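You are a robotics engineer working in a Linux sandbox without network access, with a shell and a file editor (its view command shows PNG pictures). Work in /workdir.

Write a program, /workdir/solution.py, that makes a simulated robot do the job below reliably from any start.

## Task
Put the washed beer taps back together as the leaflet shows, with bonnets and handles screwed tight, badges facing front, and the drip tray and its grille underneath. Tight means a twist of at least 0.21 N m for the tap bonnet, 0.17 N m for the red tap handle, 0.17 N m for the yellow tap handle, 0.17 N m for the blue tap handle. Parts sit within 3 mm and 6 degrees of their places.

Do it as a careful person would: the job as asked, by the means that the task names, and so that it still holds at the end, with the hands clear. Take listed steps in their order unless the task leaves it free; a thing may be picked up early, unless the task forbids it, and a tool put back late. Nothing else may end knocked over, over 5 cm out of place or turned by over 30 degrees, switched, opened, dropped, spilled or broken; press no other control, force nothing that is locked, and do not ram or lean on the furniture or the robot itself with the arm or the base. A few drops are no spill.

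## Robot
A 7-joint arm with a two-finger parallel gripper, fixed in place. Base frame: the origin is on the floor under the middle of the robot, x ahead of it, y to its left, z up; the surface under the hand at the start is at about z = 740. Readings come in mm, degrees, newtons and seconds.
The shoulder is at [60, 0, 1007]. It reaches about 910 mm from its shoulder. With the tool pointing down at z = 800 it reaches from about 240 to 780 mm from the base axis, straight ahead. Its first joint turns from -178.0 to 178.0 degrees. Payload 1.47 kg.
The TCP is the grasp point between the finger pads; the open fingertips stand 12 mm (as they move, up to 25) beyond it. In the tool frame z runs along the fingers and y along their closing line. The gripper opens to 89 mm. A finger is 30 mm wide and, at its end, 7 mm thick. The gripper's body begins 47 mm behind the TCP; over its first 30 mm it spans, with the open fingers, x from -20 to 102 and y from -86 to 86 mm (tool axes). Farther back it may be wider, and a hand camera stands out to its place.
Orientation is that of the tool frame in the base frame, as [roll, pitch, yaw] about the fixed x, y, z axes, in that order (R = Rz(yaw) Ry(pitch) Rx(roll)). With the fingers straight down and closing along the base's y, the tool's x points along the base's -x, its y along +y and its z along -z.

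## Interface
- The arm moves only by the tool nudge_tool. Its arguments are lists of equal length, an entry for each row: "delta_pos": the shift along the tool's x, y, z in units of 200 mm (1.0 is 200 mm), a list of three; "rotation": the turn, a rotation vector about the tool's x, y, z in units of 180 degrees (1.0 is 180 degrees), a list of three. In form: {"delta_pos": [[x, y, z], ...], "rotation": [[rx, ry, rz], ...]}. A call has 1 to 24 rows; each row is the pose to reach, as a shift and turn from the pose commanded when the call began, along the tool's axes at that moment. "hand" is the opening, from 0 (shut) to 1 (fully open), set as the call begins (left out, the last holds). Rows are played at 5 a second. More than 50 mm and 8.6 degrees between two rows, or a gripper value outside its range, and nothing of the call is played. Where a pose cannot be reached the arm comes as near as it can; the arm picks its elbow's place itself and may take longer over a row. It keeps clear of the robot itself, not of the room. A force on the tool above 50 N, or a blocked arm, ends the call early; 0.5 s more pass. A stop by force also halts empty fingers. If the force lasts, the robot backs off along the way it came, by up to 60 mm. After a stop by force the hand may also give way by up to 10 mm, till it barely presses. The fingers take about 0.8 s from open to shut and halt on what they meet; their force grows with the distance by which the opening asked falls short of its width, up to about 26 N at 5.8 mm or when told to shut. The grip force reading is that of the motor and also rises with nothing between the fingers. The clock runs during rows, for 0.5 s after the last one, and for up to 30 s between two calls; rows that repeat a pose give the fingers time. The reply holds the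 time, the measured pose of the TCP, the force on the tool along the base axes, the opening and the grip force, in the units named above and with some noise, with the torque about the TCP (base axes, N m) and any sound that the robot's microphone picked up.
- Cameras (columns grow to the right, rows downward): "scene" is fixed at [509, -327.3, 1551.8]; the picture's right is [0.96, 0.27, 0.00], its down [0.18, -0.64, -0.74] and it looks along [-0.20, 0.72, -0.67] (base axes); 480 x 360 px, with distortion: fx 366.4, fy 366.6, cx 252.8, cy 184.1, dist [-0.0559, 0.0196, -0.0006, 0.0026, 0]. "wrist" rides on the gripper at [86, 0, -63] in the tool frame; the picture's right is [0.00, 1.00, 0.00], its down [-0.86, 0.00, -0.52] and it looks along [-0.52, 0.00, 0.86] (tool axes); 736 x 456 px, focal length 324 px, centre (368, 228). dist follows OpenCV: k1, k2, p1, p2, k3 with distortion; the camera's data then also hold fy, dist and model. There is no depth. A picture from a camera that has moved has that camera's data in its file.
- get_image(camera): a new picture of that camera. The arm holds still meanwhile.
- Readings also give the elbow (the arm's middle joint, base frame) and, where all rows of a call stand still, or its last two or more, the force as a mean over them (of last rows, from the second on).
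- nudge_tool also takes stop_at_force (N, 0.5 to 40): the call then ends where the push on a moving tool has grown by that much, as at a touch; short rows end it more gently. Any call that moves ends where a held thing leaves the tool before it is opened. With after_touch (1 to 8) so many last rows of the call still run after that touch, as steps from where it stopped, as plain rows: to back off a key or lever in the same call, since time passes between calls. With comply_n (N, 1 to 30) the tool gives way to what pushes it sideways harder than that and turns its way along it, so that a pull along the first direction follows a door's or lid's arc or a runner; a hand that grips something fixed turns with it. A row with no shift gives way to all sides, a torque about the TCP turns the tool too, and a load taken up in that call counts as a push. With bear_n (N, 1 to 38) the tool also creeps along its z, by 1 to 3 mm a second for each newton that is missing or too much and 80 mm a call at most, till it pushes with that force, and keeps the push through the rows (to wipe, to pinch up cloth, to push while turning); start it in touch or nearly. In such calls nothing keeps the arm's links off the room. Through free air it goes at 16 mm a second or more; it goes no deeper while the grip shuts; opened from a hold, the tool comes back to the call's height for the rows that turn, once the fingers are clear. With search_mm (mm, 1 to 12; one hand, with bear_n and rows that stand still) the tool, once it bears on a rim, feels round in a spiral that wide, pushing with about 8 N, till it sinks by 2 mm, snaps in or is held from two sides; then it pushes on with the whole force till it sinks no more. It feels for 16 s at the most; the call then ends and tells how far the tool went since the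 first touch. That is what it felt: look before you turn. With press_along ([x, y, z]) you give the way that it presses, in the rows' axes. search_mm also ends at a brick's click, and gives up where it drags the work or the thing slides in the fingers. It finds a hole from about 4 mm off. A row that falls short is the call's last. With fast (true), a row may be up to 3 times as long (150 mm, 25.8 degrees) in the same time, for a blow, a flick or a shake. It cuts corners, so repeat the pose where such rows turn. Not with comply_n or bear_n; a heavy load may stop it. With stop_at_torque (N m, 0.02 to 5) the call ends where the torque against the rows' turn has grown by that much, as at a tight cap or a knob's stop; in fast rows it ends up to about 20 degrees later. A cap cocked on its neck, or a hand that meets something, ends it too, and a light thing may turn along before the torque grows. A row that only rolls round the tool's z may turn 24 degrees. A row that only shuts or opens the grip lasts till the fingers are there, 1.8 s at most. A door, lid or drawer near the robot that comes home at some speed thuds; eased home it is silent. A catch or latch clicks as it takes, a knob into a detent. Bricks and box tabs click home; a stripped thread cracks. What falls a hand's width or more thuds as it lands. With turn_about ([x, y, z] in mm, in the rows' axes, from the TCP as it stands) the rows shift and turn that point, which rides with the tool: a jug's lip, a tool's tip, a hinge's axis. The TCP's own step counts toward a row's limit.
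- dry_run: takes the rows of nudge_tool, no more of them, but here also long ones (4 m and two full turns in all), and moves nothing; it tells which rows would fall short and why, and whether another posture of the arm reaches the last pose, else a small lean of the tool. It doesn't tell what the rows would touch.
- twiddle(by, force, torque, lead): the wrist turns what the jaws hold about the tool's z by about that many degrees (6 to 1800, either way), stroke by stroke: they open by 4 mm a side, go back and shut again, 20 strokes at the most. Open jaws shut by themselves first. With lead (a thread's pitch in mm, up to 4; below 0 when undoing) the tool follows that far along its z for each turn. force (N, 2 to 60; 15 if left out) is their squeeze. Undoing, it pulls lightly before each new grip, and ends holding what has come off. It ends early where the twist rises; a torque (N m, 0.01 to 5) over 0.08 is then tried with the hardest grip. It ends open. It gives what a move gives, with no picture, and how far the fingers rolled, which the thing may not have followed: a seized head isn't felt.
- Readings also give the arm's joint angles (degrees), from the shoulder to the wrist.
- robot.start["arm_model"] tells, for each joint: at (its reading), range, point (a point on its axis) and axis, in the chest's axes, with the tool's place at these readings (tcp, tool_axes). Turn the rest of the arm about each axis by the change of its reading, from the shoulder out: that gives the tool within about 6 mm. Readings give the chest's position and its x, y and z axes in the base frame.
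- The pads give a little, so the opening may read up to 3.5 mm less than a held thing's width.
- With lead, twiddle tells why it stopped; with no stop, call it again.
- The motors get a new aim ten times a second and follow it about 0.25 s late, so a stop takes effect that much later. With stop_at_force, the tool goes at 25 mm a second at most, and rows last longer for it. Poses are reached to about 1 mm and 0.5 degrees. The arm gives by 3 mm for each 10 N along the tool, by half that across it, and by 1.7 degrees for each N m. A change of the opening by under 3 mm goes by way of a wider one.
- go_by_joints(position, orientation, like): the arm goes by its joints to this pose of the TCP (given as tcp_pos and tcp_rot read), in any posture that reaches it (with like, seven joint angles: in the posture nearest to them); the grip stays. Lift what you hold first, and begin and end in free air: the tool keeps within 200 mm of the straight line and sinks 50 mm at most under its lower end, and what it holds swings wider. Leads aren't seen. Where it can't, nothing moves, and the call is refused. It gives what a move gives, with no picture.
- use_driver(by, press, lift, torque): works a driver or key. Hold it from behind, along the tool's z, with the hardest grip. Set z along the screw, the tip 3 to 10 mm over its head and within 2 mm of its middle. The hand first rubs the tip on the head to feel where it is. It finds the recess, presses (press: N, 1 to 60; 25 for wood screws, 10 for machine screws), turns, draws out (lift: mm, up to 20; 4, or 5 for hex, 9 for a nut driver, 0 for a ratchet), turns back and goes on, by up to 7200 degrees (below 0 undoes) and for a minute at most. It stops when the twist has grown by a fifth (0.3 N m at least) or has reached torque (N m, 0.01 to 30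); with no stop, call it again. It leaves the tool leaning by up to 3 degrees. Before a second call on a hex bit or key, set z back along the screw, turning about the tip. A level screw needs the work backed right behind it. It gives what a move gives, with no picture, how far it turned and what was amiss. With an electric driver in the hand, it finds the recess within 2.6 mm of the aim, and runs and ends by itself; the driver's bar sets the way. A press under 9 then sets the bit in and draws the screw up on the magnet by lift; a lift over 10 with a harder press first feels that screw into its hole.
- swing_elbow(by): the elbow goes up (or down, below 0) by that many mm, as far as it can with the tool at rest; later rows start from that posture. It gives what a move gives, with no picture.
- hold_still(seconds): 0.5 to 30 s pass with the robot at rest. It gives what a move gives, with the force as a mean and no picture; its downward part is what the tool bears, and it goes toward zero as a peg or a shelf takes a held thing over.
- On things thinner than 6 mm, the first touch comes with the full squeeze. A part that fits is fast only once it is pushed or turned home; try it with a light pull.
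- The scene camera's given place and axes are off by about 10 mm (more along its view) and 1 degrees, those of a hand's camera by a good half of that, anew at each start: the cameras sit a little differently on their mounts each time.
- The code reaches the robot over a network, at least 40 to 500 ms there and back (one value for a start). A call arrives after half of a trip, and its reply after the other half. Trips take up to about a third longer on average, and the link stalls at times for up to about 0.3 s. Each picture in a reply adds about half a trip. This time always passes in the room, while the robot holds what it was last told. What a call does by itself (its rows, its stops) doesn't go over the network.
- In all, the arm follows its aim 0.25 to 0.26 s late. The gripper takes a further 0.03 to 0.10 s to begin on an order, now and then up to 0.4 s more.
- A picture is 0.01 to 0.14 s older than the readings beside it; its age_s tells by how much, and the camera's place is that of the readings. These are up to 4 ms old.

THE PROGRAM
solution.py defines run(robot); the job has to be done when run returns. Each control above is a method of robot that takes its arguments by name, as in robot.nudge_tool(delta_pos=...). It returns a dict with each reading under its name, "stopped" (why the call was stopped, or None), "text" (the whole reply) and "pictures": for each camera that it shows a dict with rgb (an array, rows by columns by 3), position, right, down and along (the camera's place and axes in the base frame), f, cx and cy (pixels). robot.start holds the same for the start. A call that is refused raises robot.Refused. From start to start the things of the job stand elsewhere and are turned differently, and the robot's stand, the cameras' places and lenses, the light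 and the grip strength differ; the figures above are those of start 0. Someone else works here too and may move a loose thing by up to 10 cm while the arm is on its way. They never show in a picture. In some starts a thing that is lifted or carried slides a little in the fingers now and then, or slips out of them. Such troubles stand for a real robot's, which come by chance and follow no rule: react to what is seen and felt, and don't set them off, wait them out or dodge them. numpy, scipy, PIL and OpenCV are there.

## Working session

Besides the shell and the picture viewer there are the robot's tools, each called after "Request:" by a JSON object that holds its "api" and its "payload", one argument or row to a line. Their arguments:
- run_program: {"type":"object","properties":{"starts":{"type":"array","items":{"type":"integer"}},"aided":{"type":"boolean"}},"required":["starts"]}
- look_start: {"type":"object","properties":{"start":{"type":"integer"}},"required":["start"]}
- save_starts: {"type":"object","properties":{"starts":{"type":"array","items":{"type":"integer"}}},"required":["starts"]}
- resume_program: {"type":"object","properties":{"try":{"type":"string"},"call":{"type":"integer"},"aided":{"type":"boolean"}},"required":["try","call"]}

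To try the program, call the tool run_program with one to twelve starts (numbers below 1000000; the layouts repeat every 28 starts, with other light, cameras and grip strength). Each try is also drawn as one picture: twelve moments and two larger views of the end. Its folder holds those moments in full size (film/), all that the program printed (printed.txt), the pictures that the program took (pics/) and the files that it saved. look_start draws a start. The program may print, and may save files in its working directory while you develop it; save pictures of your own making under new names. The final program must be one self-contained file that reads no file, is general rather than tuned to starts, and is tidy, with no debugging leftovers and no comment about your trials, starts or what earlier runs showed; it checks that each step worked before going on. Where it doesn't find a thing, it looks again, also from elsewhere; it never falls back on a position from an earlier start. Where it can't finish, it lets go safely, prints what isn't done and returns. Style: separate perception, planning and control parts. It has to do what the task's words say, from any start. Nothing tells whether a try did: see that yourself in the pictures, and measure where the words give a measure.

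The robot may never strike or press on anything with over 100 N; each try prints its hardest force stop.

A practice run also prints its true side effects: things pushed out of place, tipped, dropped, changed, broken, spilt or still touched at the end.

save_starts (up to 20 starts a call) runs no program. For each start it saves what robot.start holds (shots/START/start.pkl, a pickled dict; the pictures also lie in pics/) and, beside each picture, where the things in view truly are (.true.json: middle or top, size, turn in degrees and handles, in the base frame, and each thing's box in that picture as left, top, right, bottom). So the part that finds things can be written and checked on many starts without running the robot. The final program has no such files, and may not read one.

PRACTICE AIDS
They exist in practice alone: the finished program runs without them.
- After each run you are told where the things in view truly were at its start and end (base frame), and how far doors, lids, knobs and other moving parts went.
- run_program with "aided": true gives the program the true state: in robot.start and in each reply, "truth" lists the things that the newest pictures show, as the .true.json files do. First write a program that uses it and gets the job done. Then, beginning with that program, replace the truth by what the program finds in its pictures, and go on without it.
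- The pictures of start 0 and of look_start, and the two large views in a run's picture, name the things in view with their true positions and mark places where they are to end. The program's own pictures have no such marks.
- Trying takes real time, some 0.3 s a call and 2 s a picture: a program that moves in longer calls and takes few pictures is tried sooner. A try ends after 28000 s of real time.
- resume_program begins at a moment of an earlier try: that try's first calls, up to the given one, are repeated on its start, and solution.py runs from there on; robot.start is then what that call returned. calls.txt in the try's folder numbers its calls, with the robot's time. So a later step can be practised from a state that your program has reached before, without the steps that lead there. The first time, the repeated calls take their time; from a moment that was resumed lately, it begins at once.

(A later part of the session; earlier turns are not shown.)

```bash
cd /workdir; ls; wc -l src/*.py; cat build.sh
```

```text
__pycache__
build.sh
dev
pics
runs
shots
solution.py
src
src_v1
start0
v
   154 src/10_head.py
    58 src/15_solids.py
   176 src/20_views.py
   180 src/30_outline.py
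    84 src/40_tower.py
   217 src/45_things.py
   117 src/47_fallen.py
    68 src/48_room.py
   143 src/50_scene.py
   200 src/60_reach.py
   285 src/65_grips.py
   131 src/70_arm.py
   241 src/75_hand.py
   189 src/80_fitting.py
    59 src/90_run.py
  2302 total
#!/bin/bash
# ./build.sh            -> the real program;  ./build.sh dev/x.py -> with a dev tail
cd /workdir; cat src/*.py $@ > solution.py; python3 -m py_compile solution.py && wc -l solution.py
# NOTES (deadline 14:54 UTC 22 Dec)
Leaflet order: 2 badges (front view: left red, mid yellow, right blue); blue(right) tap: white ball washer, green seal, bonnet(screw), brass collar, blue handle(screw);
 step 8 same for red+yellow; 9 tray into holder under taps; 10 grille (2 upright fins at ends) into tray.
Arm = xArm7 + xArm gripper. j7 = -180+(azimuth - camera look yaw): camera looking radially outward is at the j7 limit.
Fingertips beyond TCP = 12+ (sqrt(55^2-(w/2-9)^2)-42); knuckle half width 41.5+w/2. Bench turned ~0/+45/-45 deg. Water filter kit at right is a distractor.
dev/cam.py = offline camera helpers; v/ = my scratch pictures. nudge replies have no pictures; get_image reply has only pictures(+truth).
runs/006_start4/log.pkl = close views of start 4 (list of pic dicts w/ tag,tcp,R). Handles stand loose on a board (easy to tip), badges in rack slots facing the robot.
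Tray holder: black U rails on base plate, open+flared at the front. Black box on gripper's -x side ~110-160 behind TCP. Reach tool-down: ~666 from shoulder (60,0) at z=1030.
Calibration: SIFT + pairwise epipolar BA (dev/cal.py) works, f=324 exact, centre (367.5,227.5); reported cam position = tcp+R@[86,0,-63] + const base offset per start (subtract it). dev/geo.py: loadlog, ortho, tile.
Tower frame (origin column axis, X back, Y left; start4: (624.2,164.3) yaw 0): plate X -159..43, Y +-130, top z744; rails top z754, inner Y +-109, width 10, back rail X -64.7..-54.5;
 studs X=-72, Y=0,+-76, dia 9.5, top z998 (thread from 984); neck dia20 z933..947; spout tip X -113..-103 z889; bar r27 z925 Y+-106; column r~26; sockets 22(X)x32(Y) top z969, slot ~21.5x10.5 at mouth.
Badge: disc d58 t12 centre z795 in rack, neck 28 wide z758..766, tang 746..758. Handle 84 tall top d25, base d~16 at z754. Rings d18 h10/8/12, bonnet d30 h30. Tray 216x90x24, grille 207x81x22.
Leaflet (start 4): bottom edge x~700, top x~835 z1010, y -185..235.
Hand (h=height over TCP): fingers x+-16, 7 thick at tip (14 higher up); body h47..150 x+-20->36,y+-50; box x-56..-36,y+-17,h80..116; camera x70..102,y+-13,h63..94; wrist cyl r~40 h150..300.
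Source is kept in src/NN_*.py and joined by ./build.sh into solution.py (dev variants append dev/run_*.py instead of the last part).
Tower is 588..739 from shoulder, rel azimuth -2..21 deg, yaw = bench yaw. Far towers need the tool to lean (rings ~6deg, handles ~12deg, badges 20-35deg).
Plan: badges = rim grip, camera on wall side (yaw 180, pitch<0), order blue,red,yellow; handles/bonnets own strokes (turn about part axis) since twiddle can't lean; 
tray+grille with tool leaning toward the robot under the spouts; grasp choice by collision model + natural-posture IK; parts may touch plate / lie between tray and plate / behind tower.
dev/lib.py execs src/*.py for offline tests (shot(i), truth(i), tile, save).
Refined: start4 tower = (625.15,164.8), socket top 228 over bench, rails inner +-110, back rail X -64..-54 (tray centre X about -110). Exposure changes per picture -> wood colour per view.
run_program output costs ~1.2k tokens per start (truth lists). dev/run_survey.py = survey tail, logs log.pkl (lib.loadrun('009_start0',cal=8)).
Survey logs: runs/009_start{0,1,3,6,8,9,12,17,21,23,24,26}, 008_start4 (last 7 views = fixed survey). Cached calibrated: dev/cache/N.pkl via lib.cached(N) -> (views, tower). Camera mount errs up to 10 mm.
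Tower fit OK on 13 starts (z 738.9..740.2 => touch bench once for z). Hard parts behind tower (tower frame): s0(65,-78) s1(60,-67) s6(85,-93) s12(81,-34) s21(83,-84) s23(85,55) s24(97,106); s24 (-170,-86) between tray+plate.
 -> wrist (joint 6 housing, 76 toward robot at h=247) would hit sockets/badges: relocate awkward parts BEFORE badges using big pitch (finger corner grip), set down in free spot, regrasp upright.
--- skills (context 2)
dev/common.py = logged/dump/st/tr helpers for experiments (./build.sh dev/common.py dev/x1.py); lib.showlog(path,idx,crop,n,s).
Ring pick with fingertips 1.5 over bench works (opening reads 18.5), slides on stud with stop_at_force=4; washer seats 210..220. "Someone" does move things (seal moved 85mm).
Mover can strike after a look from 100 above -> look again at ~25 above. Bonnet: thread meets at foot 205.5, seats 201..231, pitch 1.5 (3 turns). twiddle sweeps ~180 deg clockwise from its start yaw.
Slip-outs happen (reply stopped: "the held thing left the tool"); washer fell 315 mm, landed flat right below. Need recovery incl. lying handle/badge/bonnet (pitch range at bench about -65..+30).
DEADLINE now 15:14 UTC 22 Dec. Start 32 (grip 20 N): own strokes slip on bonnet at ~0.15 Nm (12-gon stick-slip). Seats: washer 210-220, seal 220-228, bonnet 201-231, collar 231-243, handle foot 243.
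Rings that snag at stud top drop home on release. Red handle on blue stud did not engage a thread.
resume_program diverges when force stops were involved (relative rows) - avoid.
```

```bash
cd /workdir; cat src/10_head.py src/15_solids.py src/20_views.py src/30_outline.py
```

```text
"""Put the washed beer taps back together in the order of their leaflet.

Lengths are in mm, angles in degrees and forces in N. The tower's frame has its origin on the
column's axis, x towards the back, y to the left as seen from the front, and the base's z.
"""
from copy import copy
from dataclasses import dataclass, replace
from functools import lru_cache
from heapq import heappop, heappush
from itertools import permutations, product, takewhile

import cv2
import numpy as np
from scipy.optimize import least_squares
from scipy.sparse.csgraph import dijkstra
from scipy.spatial.transform import Rotation

# ======================================================================================
# Shapes of the things (heights are counted from the bench top)
# ======================================================================================

NOMINAL_BENCH_Z = 740.0

PLATE_X, PLATE_Y, PLATE_TOP = (-159.0, 44.0), 130.0, 4.0
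RAIL_X, RAIL_Y, RAIL_TOP = (-62.0, -54.0), (110.0, 120.0), 15.0
STUD_X, STUD_RADIUS, STUD_TOP, NECK_TOP = -72.0, 4.75, 258.0, 210.0
SOCKET_HALF, SOCKET_FOOT, SOCKET_TOP = (11.0, 16.0), 212.0, 228.0
BAR_RADIUS, BAR_HALF, BAR_HEIGHT, COLUMN_RADIUS = 27.0, 112.0, 185.0, 27.0
SPOUT_X, SPOUT_HEIGHT = -108.0, 149.0
TAP_Y = {"red": 76.0, "yellow": 0.0, "blue": -76.0}

RINGS, SCREWED, PANS = ("washer", "seal", "collar"), ("bonnet", "handle"), ("tray", "grille")
RADIUS = {"washer": 9.5, "seal": 9.5, "collar": 9.5, "bonnet": 15.0, "handle": 12.4, "badge": 29.0}
HEIGHT = {"washer": 10.0, "seal": 8.0, "collar": 12.0, "bonnet": 30.0, "handle": 84.0, "badge": 78.0,
          "tray": 24.0, "grille": 22.0}
SEAT = {"washer": 210.0, "seal": 220.0, "collar": 231.0, "bonnet": 201.0, "handle": 243.0, "badge": 214.0,
        "tray": 5.0, "grille": 19.0}
BOARD_TOP, RACK_SEAT = 14.0, 6.0
BONNET_BORE = 12.0
BADGE_CENTRE, BADGE_HALF, BADGE_STEM = 49.0, 6.0, (((4.5, 10.0), (0.0, 12.0)), ((5.5, 14.0), (12.0, 23.0)))
TRAY_HALF, TRAY_WALL, TRAY_X = (45.0, 108.0), 3.0, -106.5
GRILLE_HALF, GRILLE_TOP, FIN_Y, FIN_HALF = (40.5, 103.5), 5.0, 88.5, (22.0, 2.5)
LEAFLET_HALF, LEAFLET_LENGTH, LEAFLET_LEAN, LEAFLET_FOOT = 210.0, 300.0, 30.0, 6.0


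# ======================================================================================
# Geometry
# ======================================================================================

UP = np.array([0.0, 0.0, 1.0])
TOOL_DOWN = np.diag([-1.0, 1.0, -1.0])


def unit(v):
    return v / np.linalg.norm(v, axis=-1, keepdims=True)


def wrap(angle, period=360.0):
    return (angle + period / 2) % period - period / 2


def bearing(v):
    return float(np.degrees(np.arctan2(v[1], v[0])))


def heading(angle):
    return np.array([np.cos(np.radians(angle)), np.sin(np.radians(angle)), 0.0])


def turn_z(angle):
    cosine, sine = np.cos(np.radians(angle)), np.sin(np.radians(angle))
    return np.array([[cosine, -sine, 0.0], [sine, cosine, 0.0], [0.0, 0.0, 1.0]])


def turn_by(vector):
    return Rotation.from_rotvec(vector, degrees=True).as_matrix()


def turn_vector(matrix):
    return Rotation.from_matrix(matrix).as_rotvec(degrees=True)


@dataclass
class Frame:
    """A rigid placement: origin and axes (as columns) in an outer frame."""
    origin: np.ndarray
    axes: np.ndarray

    @classmethod
    def flat(cls, x, y, z, yaw=0.0):
        return cls(np.array([x, y, z], float), turn_z(yaw))

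    @property
    def yaw(self):
        return bearing(self.axes[:, 0])

    def outer(self, points):
        return np.asarray(points, float) @ self.axes.T + self.origin

    def inner(self, points):
        return (np.asarray(points, float) - self.origin) @ self.axes

    def inverse(self):
        return Frame(-self.origin @ self.axes, self.axes.T)

    def __matmul__(self, other):
        return Frame(self.outer(other.origin), self.axes @ other.axes)


@dataclass
class Pose:
    """A tool pose. yaw is the way the hand camera looks and counts whole turns; a pitch above
    zero swings the fingertips that way, a roll above zero swings them to the left. With
    bent_up, the wrist is bent upwards from the forearm."""
    point: np.ndarray
    yaw: float
    pitch: float = 0.0
    roll: float = 0.0
    bent_up: bool = False

    @property
    def axes(self):
        angles = [self.yaw, -self.pitch, self.roll]
        return Rotation.from_euler("ZYX", angles, degrees=True).as_matrix() @ TOOL_DOWN

    @property
    def frame(self):
        return Frame(np.asarray(self.point, float), self.axes)

    @classmethod
    def of(cls, frame, near_yaw, bent_up=False):
        yaw, pitch, roll = Rotation.from_matrix(frame.axes @ TOOL_DOWN).as_euler("ZYX", degrees=True)
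        return cls(frame.origin.copy(), near_yaw + wrap(yaw - near_yaw), -pitch, roll, bent_up)

    def shifted(self, shift):
        return replace(self, point=self.point + np.asarray(shift, float))

    def raised(self, by):
        return self.shifted(by * UP)

    def at_height(self, z):
        return self.raised(z - self.point[2])

    def towards(self, other, share):
        def mix(a, b):
            return a + share * (b - a)
        return Pose(mix(self.point, other.point), mix(self.yaw, other.yaw),
                    mix(self.pitch, other.pitch), mix(self.roll, other.roll), other.bent_up)

    def turned_about(self, point, angle):
        """The pose after a turn about the upright through a point."""
        return replace(self, point=point + turn_z(angle) @ (self.point - point), yaw=self.yaw + angle)


@dataclass
class Solid:
    """A box about its frame's origin, whose edges along z may be rounded up to a cylinder."""
    frame: Frame
    half: np.ndarray
    rounding: float = 0.0

    @classmethod
    def block(cls, x, y, z):
        bounds = np.array([x, y, z], float)
        return cls(Frame(bounds.mean(axis=1), np.eye(3)), np.ptp(bounds, axis=1) / 2)

    @classmethod
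    def rod(cls, start, end, radius):
        way = np.subtract(end, start, dtype=float)
        axes = Rotation.align_vectors([way], [UP])[0].as_matrix()
        return cls(Frame(start + way / 2, axes), np.array([radius, radius, np.linalg.norm(way) / 2]), radius)

    def within(self, frame):
        return replace(self, frame=frame @ self.frame)

    def balls(self, largest):
        """Rows of (x, y, z, radius) that fill the solid."""
        radius = min(largest, self.half.min())
        inset = self.half - radius
        lines = [np.linspace(-side, side, 1 + int(np.ceil(2 * side / max(1.4 * radius, 8.0)))) for side in inset]
        centres = np.stack(np.meshgrid(*lines), axis=-1).reshape(-1, 3)
        if self.rounding:
            reach = np.maximum(np.linalg.norm(centres[:, :2], axis=1, keepdims=True), 1e-9)
            centres[:, :2] *= np.minimum(1.0, inset[0] / reach)
        return np.column_stack([self.frame.outer(centres), np.full(len(centres), radius)])


class Space:
    """Solids, packed for quick distances."""

    def __init__(self, solids):
        self.axes = np.float32([solid.frame.axes for solid in solids])
        self.origins = np.float32([solid.frame.origin for solid in solids])
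        self.halves = np.float32([solid.half for solid in solids])
        self.roundings = np.float32([solid.rounding for solid in solids])

    def distance(self, points, limit):
        """From each point to the nearest solid (below zero inside it), up to a limit."""
        flat = np.float32(points).reshape(-1, 3)
        spans = np.einsum("sij,sj->si", np.abs(self.axes), self.halves) + limit
        near = np.all((self.origins + spans > flat.min(axis=0)) & (self.origins - spans < flat.max(axis=0)), axis=1)
        rounding = self.roundings[near, None]
        beyond = np.abs(self.axes[near].transpose(0, 2, 1) @ (flat.T - self.origins[near, :, None]))
        x, y, z = (beyond - self.halves[near, :, None]).transpose(1, 0, 2)

        def corner(a, b):
            return np.sqrt(np.maximum(a, 0) ** 2 + np.maximum(b, 0) ** 2) + np.minimum(np.maximum(a, b), 0)

        distances = corner(corner(x + rounding, y + rounding) - rounding, z)
        return distances.min(axis=0, initial=limit).reshape(np.shape(points)[:-1])


# ======================================================================================
# Perception: pictures and the hand camera's calibration
# ======================================================================================

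CAMERA_IN_TOOL = np.array([86.0, 0.0, -63.0])


def fingertip_depth(opening):
    """How far the fingertips stand beyond the TCP; the fingers swing on 55 mm links."""
    return float(np.sqrt(55.0 ** 2 - (opening / 2 - 9.0) ** 2) - 30.0)


class Mount:
    """How the hand camera really sits, as a correction of the place that its pictures state."""

    def __init__(self):
        self.error = np.zeros(6)
        self.offsets = []

    def note(self, stated, tool):
        self.offsets.append(stated.origin - tool.outer(CAMERA_IN_TOOL))

    def correct(self, stated, error=None):
        error = self.error if error is None else error
        origin = stated.outer(error[:3]) - np.median(self.offsets, axis=0)
        return Frame(origin, stated.axes @ turn_by(error[3:]))


class View:
    """A picture of the hand camera, with the tool's pose and opening at that time."""

    def __init__(self, picture, tool, opening, mount):
        self.rgb = np.ascontiguousarray(picture["rgb"], dtype=np.uint8)
        self.smooth = cv2.GaussianBlur(self.rgb.astype(np.float32), (0, 0), 0.6)
        axes = np.array([picture["right"], picture["down"], picture["along"]], float).T
        self.stated = Frame(np.array(picture["position"], float), Rotation.from_matrix(axes).as_matrix())
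        self.focal = float(picture["f"])
        self.centre = np.array([picture["cx"], picture["cy"]], float) - 0.5
        self.tool, self.opening, self.mount = tool, opening, mount
        mount.note(self.stated, tool)
        self.refresh()

    def refresh(self):
        self.camera = self.mount.correct(self.stated)
        self.eye = self.camera.origin
        self.clear = self._clear_of_fingers()

    def project(self, points):
        local = self.camera.inner(points)
        return self.centre + self.focal * local[..., :2] / np.maximum(local[..., 2:], 1e-3)

    def rays(self, pixels, camera=None):
        flat = (np.asarray(pixels, float) - self.centre) / self.focal
        local = np.concatenate([flat, np.ones_like(flat[..., :1])], axis=-1)
        return local @ (camera or self.camera).axes.T

    def on_level(self, pixels, z):
        rays = self.rays(pixels)
        return self.eye + rays * (z - self.eye[2]) / np.minimum(rays[..., 2:], -1e-3)

    def sample(self, image, pixels):
        pixels = np.asarray(pixels, np.float32)
        grid = np.clip(pixels if pixels.ndim == 3 else pixels.reshape(1, -1, 2), -9, 9999)
        values = cv2.remap(image, grid, None, cv2.INTER_LINEAR)
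        return values.reshape(pixels.shape[:-1] + image.shape[2:])

    def shows(self, points):
        """Which points lie in the picture and not behind a finger."""
        return self.sample(self.clear, self.project(points)) == 255

    def _clear_of_fingers(self):
        mask = np.full(self.rgb.shape[:2], 255, np.uint8)
        tip, gap = fingertip_depth(self.opening), self.opening / 2
        blocks = [((-1.5, 10.0), (tip + 2, tip - 20)), ((-1.5, 17.0), (tip - 14, tip - 50)),
                  ((-12.0, 43.0), (tip - 44, -60.0))]
        for side in (-1, 1):
            for across, depth in blocks:
                corners = [(x, side * (gap + y), z) for x in (-18, 18) for y in across for z in depth]
                pixels = self.project(self.tool.outer(corners))
                cv2.fillConvexPoly(mask, cv2.convexHull(np.round(pixels).astype(np.int32)), 0)
        return mask


def calibrate(mount, views):
    """Find the camera's mounting error from features matched between views.

    Returns the number of matches that agree with the result.
    """
    sift = cv2.SIFT_create(nfeatures=2500, contrastThreshold=0.012, enable_precise_upscale=True)
    features = []
    for view in views:
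        keys, codes = sift.detectAndCompute(cv2.cvtColor(view.rgb, cv2.COLOR_RGB2GRAY), view.clear)
        features.append((np.array([key.pt for key in keys]), codes))

    def misfit(error, pairs):
        cameras = [mount.correct(view.stated, error) for view in views]
        distances = []
        for i, j, pixels_i, pixels_j in pairs:
            ray_i, ray_j = views[i].rays(pixels_i, cameras[i]), views[j].rays(pixels_j, cameras[j])
            base = cameras[j].origin - cameras[i].origin
            line_i, line_j = np.cross(base, ray_j), np.cross(ray_i, base)
            norm = np.hypot(np.linalg.norm(line_i @ cameras[i].axes[:, :2], axis=1),
                            np.linalg.norm(line_j @ cameras[j].axes[:, :2], axis=1))
            distances.append(views[i].focal * np.sum(ray_i * line_i, axis=1) / np.maximum(norm, 1e-9))
        return np.concatenate(distances)

    pairs = []
    for i, (pixels_i, codes_i) in enumerate(features):
        for j, (pixels_j, codes_j) in enumerate(features[:i]):
            if min(len(pixels_i), len(pixels_j)) < 10 or np.linalg.norm(views[i].eye - views[j].eye) < 30:
                continue
            found = [a for a, b in cv2.BFMatcher().knnMatch(codes_i, codes_j, k=2)
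                     if a.distance < 0.78 * b.distance]
            a, b = pixels_i[[m.queryIdx for m in found]], pixels_j[[m.trainIdx for m in found]]
            near = np.abs(misfit(mount.error, [(i, j, a, b)])) < 18 if found else []
            if np.sum(near) >= 8:
                pairs.append((i, j, a[near], b[near]))
    if not pairs:
        return 0
    for scale in (5.0, 1.5, 0.4):
        mount.error = least_squares(misfit, mount.error, args=(pairs,), loss="cauchy", f_scale=scale).x
    for view in views:
        view.refresh()
    return int(np.sum(np.abs(misfit(mount.error, pairs)) < 0.8))


class Plan:
    """A level grid of points, for looking at a picture as if from straight above."""

    def __init__(self, frame, x_range, y_range, step):
        self.frame, self.step = frame, step
        self.corner = np.array([x_range[0], y_range[0]], float)
        x, y = np.meshgrid(np.arange(*x_range, step), np.arange(*y_range, step))
        self.local = np.stack([x, y, np.zeros_like(x)], axis=-1)

    def points(self, height):
        return self.frame.outer(self.local + height * UP)

    def draw(self, view, image, height):
        """The image on the grid at this height, and which cells it covers."""
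        pixels = view.project(self.points(height))
        return view.sample(image, pixels), view.sample(view.clear, pixels) == 255

    def point(self, column, row, height=0.0):
        return self.frame.outer([*(self.corner + self.step * np.array([column, row])), height])

    def cell(self, point):
        return np.round((self.frame.inner(point)[:2] - self.corner) / self.step).astype(int)


def wood_colour(view, plan, share):
    """The colour of the warmest share of what a view shows of a plan, or None if that is little."""
    rgb, seen = plan.draw(view, view.rgb, 0.0)
    colours = rgb[seen].astype(float)
    if len(colours) < 60:
        return None
    warmth = np.minimum(colours[:, 0], 2 * colours[:, 1] - colours[:, 0] / 2) - colours[:, 2]
    return np.median(colours[warmth >= np.quantile(warmth, 1 - share)], axis=0)


def against_wood(rgb, wood):
    """Lightness, redness and blueness on a log scale, all zero for the bench's wood."""
    logs = np.log((rgb.astype(np.float32) + 8) / (wood.astype(np.float32) + 8))
    red, green, blue = np.moveaxis(logs, -1, 0)
    return np.stack([logs.mean(axis=-1), red - green, blue - green], axis=-1)


def oddness(tones):
    """Above 1 for what is neither the bench's wood nor a shadow on it."""
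    return np.linalg.norm(tones / np.float32([0.6, 0.12, 0.18]), axis=-1)


def ramp(value, low, high):
    return np.clip((value - low) / (high - low), 0.0, 1.0).astype(np.float32)


# ======================================================================================
# Perception: fitting known outlines to pictures
# ======================================================================================
# An outline is an array of rows (point, tangent) in a thing's own frame. A shape is a function
# that gives the outline that is seen from an eye, whose place is given in that frame too.


def line(start, end, spacing=3.0):
    start, end = np.array(start, float), np.array(end, float)
    count = max(2, int(np.linalg.norm(end - start) / spacing))
    shares = (np.arange(count)[:, None] + 0.5) / count
    return np.hstack([start + shares * (end - start), np.tile(unit(end - start), (count, 1))])


def arc(centre, radius, middle=0.0, half=180.0, spacing=1.5, plane=(0, 1)):
    count = max(3, int(2 * np.radians(half) * radius / spacing))
    angles = np.radians(middle + half * (2 * (np.arange(count) + 0.5) / count - 1))[:, None]
    u, v = np.eye(3)[list(plane)]
    return np.hstack([np.array(centre, float) + radius * (np.cos(angles) * u + np.sin(angles) * v),
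                      np.cos(angles) * v - np.sin(angles) * u])


def flanks(eye, foot, top, radii, spacing=1.5):
    """The two sides of an upright cylinder or cone."""
    foot, top = np.array(foot, float), np.array(top, float)
    away = eye - foot
    spread = np.degrees(np.arccos(min(1.0, radii[0] / max(np.hypot(*away[:2]), 1e-6))))
    ways = [heading(bearing(away) + side * spread) for side in (-1, 1)]
    return np.vstack([line(foot + radii[0] * way, top + radii[1] * way, spacing) for way in ways])


def rounded_rim(eye, centre, radius, rounding, far=True):
    """The far or near half of a level, rounded edge, as it stands against the background."""
    rim = arc(centre, radius - rounding, bearing(eye - centre) + 180 * far, 85.0, spacing=1.0)
    normals = unit(np.cross(eye - rim[:, :3], rim[:, 3:]))
    outward = np.sign(np.sum(normals * (rim[:, :3] - centre), axis=1, keepdims=True))
    return np.hstack([rim[:, :3] + rounding * outward * normals, rim[:, 3:]])


def box_outline(eye, low, high, spacing=2.0, foot=False):
    """The silhouette of a box, with or without the edges on which it stands."""
    bounds = np.array([low, high], float)
    facing = np.array([eye < bounds[0], eye > bounds[1]])
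    edges = []
    for along, a, b in ((0, 1, 2), (1, 0, 2), (2, 0, 1)):
        for i, j in ((0, 0), (0, 1), (1, 0), (1, 1)):
            if facing[i, a] != facing[j, b] and (foot or b != 2 or j == 1):
                ends = bounds.copy()
                ends[:, a], ends[:, b] = bounds[i, a], bounds[j, b]
                edges.append(line(ends[0], ends[1], spacing))
    return np.vstack(edges)


def rectangle(half_x, half_y, z, corner=0.0, spacing=3.0):
    return np.vstack([line((s * half_x, corner - half_y, z), (s * half_x, half_y - corner, z), spacing)
                      for s in (-1, 1)]
                     + [line((corner - half_x, s * half_y, z), (half_x - corner, s * half_y, z), spacing)
                        for s in (-1, 1)])


def nearest_edges(view, points, tangents, reach):
    """For each outline point: the clearest edge across it, the way across, and its contrast."""
    pixels = view.project(points)
    along = unit(view.project(points + 0.5 * tangents) - pixels + 1e-9)
    across = along[:, ::-1] * [-1, 1]
    steps = np.arange(-reach - 1.0, reach + 1.01, 0.5)
    grid = pixels[:, None] + steps[:, None] * across[:, None]
    profile = sum(view.sample(view.smooth, grid + shift * along[:, None]) for shift in (-1, 0, 1)) / 3
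    slope = np.linalg.norm(profile[:, 2:] - profile[:, :-2], axis=-1)
    before, here, after = slope[:, :-2], slope[:, 1:-1], slope[:, 2:]
    steps = steps[2:-2]
    rating = np.where((here >= before) & (here > after), np.sqrt(here), 0) * np.exp(-(steps / reach) ** 2)
    best = np.arange(len(pixels)), rating.argmax(axis=1)
    bend = np.minimum(before[best] - 2 * here[best] + after[best], -1e-6)
    offset = steps[best[1]] + np.clip(0.25 * (before[best] - after[best]) / bend, -0.5, 0.5)
    return pixels + offset[:, None] * across, across, np.where(rating[best] > 0, here[best], 0.0)


def fit_shape(views, frame, shape, free, reaches=(6, 4, 2.5, 2), pivot=None):
    """Move a frame till its shape lies on the pictures' edges.

    free names the ways it may move: along the x, y and z of the pivot (or of the frame itself),
    and turns a, b, c about these axes. Returns the frame and the share of the outline in view
    that is backed by an edge.
    """
    chosen = ["xyzabc".index(way) for way in free]
    lever, support = frame.inverse() @ (pivot or frame), 0.0

    def moved(values):
        step = np.zeros(6)
        step[chosen] = values
        return frame @ lever @ Frame(step[:3], turn_by(step[3:])) @ lever.inverse()

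    def misfit(values):
        trial = moved(values)
        gaps = [weight * np.sum((view.project(trial.outer(points)) - edges) * across, axis=1)
                for view, points, edges, across, weight in matches]
        return np.concatenate(gaps + [0.05 * values])

    for reach in reaches:
        matches = []
        for view in views:
            outline = shape(frame.inner(view.eye))
            outline = outline[view.shows(frame.outer(outline[:, :3]))] if len(outline) else outline
            if len(outline) >= 8:
                edges, across, contrast = nearest_edges(
                    view, frame.outer(outline[:, :3]), outline[:, 3:] @ frame.axes.T, reach)
                matches.append((view, outline[:, :3], edges, across, ramp(contrast, 3.0, 12.0)))
        if not matches:
            return frame, 0.0
        result = least_squares(misfit, np.zeros(len(chosen)), loss="cauchy", f_scale=reach / 5)
        frame = moved(result.x)
        weights = np.concatenate([match[-1] for match in matches])
        support = float(np.mean((weights > 0.3) & (np.abs(result.fun[:len(weights)]) < 0.8 * weights)))
    return frame, support


def edge_field(view, plan, height):
    """A picture's edges on a plan, as doubled angles: which side is the lighter doesn't count."""
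    image, seen = plan.draw(view, np.log(view.rgb.astype(np.float32) + 8), height)
    image = cv2.GaussianBlur(image, (0, 0), 0.8 / plan.step)
    dx, dy = (cv2.Sobel(image, -1, *order, scale=0.125 / plan.step) for order in ((1, 0), (0, 1)))
    power = np.sum(dx * dx + dy * dy, axis=-1)
    weight = seen * ramp(np.sqrt(power), 0.02, 0.08) / (power + 1e-9)
    return np.sum(dx * dx - dy * dy, axis=-1) * weight, np.sum(2 * dx * dy, axis=-1) * weight


def edge_votes(field, plan, outline, yaw=0.0):
    """How well a level outline, turned by yaw, lies on a field's edges at each cell (up to 1)."""
    points, tangents = (outline.reshape(-1, 2, 3) @ turn_z(yaw).T).transpose(1, 0, 2)
    size = int(np.abs(points).max() / plan.step) + 3
    cells = points[:, :2] / plan.step + size
    doubled = 2 * np.arctan2(tangents[:, 1], tangents[:, 0])
    spread = np.maximum(1 - np.abs(cells[:, :, None] - np.arange(2 * size + 1)), 0)
    kernels = [(spread[:, 1].T * part(doubled)) @ spread[:, 0] / -len(cells) for part in (np.cos, np.sin)]
    return sum(cv2.filter2D(layer, -1, kernel, borderType=cv2.BORDER_CONSTANT)
               for layer, kernel in zip(field, kernels))


def best_views(scores, count):
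    """The mean of each cell's best scores, so that views in which it is hidden don't count."""
    return np.sort(scores, axis=0)[-count:].mean(axis=0)


def peaks(plan, score, least, gap, height=0.0):
    """The points and scores of a map's peaks, the best first."""
    score, found = score.astype(np.float32), []
    while score.max() >= least:
        _, top, _, cell = cv2.minMaxLoc(score)
        found.append((plan.point(*cell, height), top))
        cv2.circle(score, cell, int(gap / plan.step), -1.0, -1)
    return found


def match_patches(plan, layers, seen, patches, yaws):
    """The best level placement of a template made of rectangles, and how well it fits.

    A patch is (layer, weight, rectangles); the score sums the weighted means of the layers over
    the rectangles (x0, x1, y0, y1). Cells that are not seen count as undecided.
    """
    span = max(np.hypot(x, y) for _, _, boxes in patches for box in boxes for x in box[:2] for y in box[2:])
    size = int(span / plan.step) + 2
    grid = np.stack(np.meshgrid(*[np.arange(-size, size + 1) * plan.step] * 2), axis=-1)
    layers = [np.where(seen, layer - 0.5, 0).astype(np.float32) for layer in layers]
    best = (-np.inf, None)
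    for yaw in yaws:
        x, y = np.moveaxis(grid @ turn_z(yaw)[:2, :2], -1, 0)
        kernels = np.zeros((len(layers),) + x.shape, np.float32)
        for layer, weight, boxes in patches:
            cover = sum(ramp(np.minimum(np.minimum(x - x0, x1 - x), np.minimum(y - y0, y1 - y)),
                             -plan.step / 2, plan.step / 2) for x0, x1, y0, y1 in boxes)
            kernels[layer] += weight * cover / cover.sum()
        score = sum(cv2.filter2D(layer, -1, kernel, borderType=cv2.BORDER_CONSTANT)
                    for layer, kernel in zip(layers, kernels))
        _, top, _, (column, row) = cv2.minMaxLoc(score)
        if top > best[0]:
            best = (top, Frame(plan.point(column, row), plan.frame.axes @ turn_z(yaw)))
    return best[1], best[0] / (0.5 * sum(abs(weight) for _, weight, _ in patches))
```

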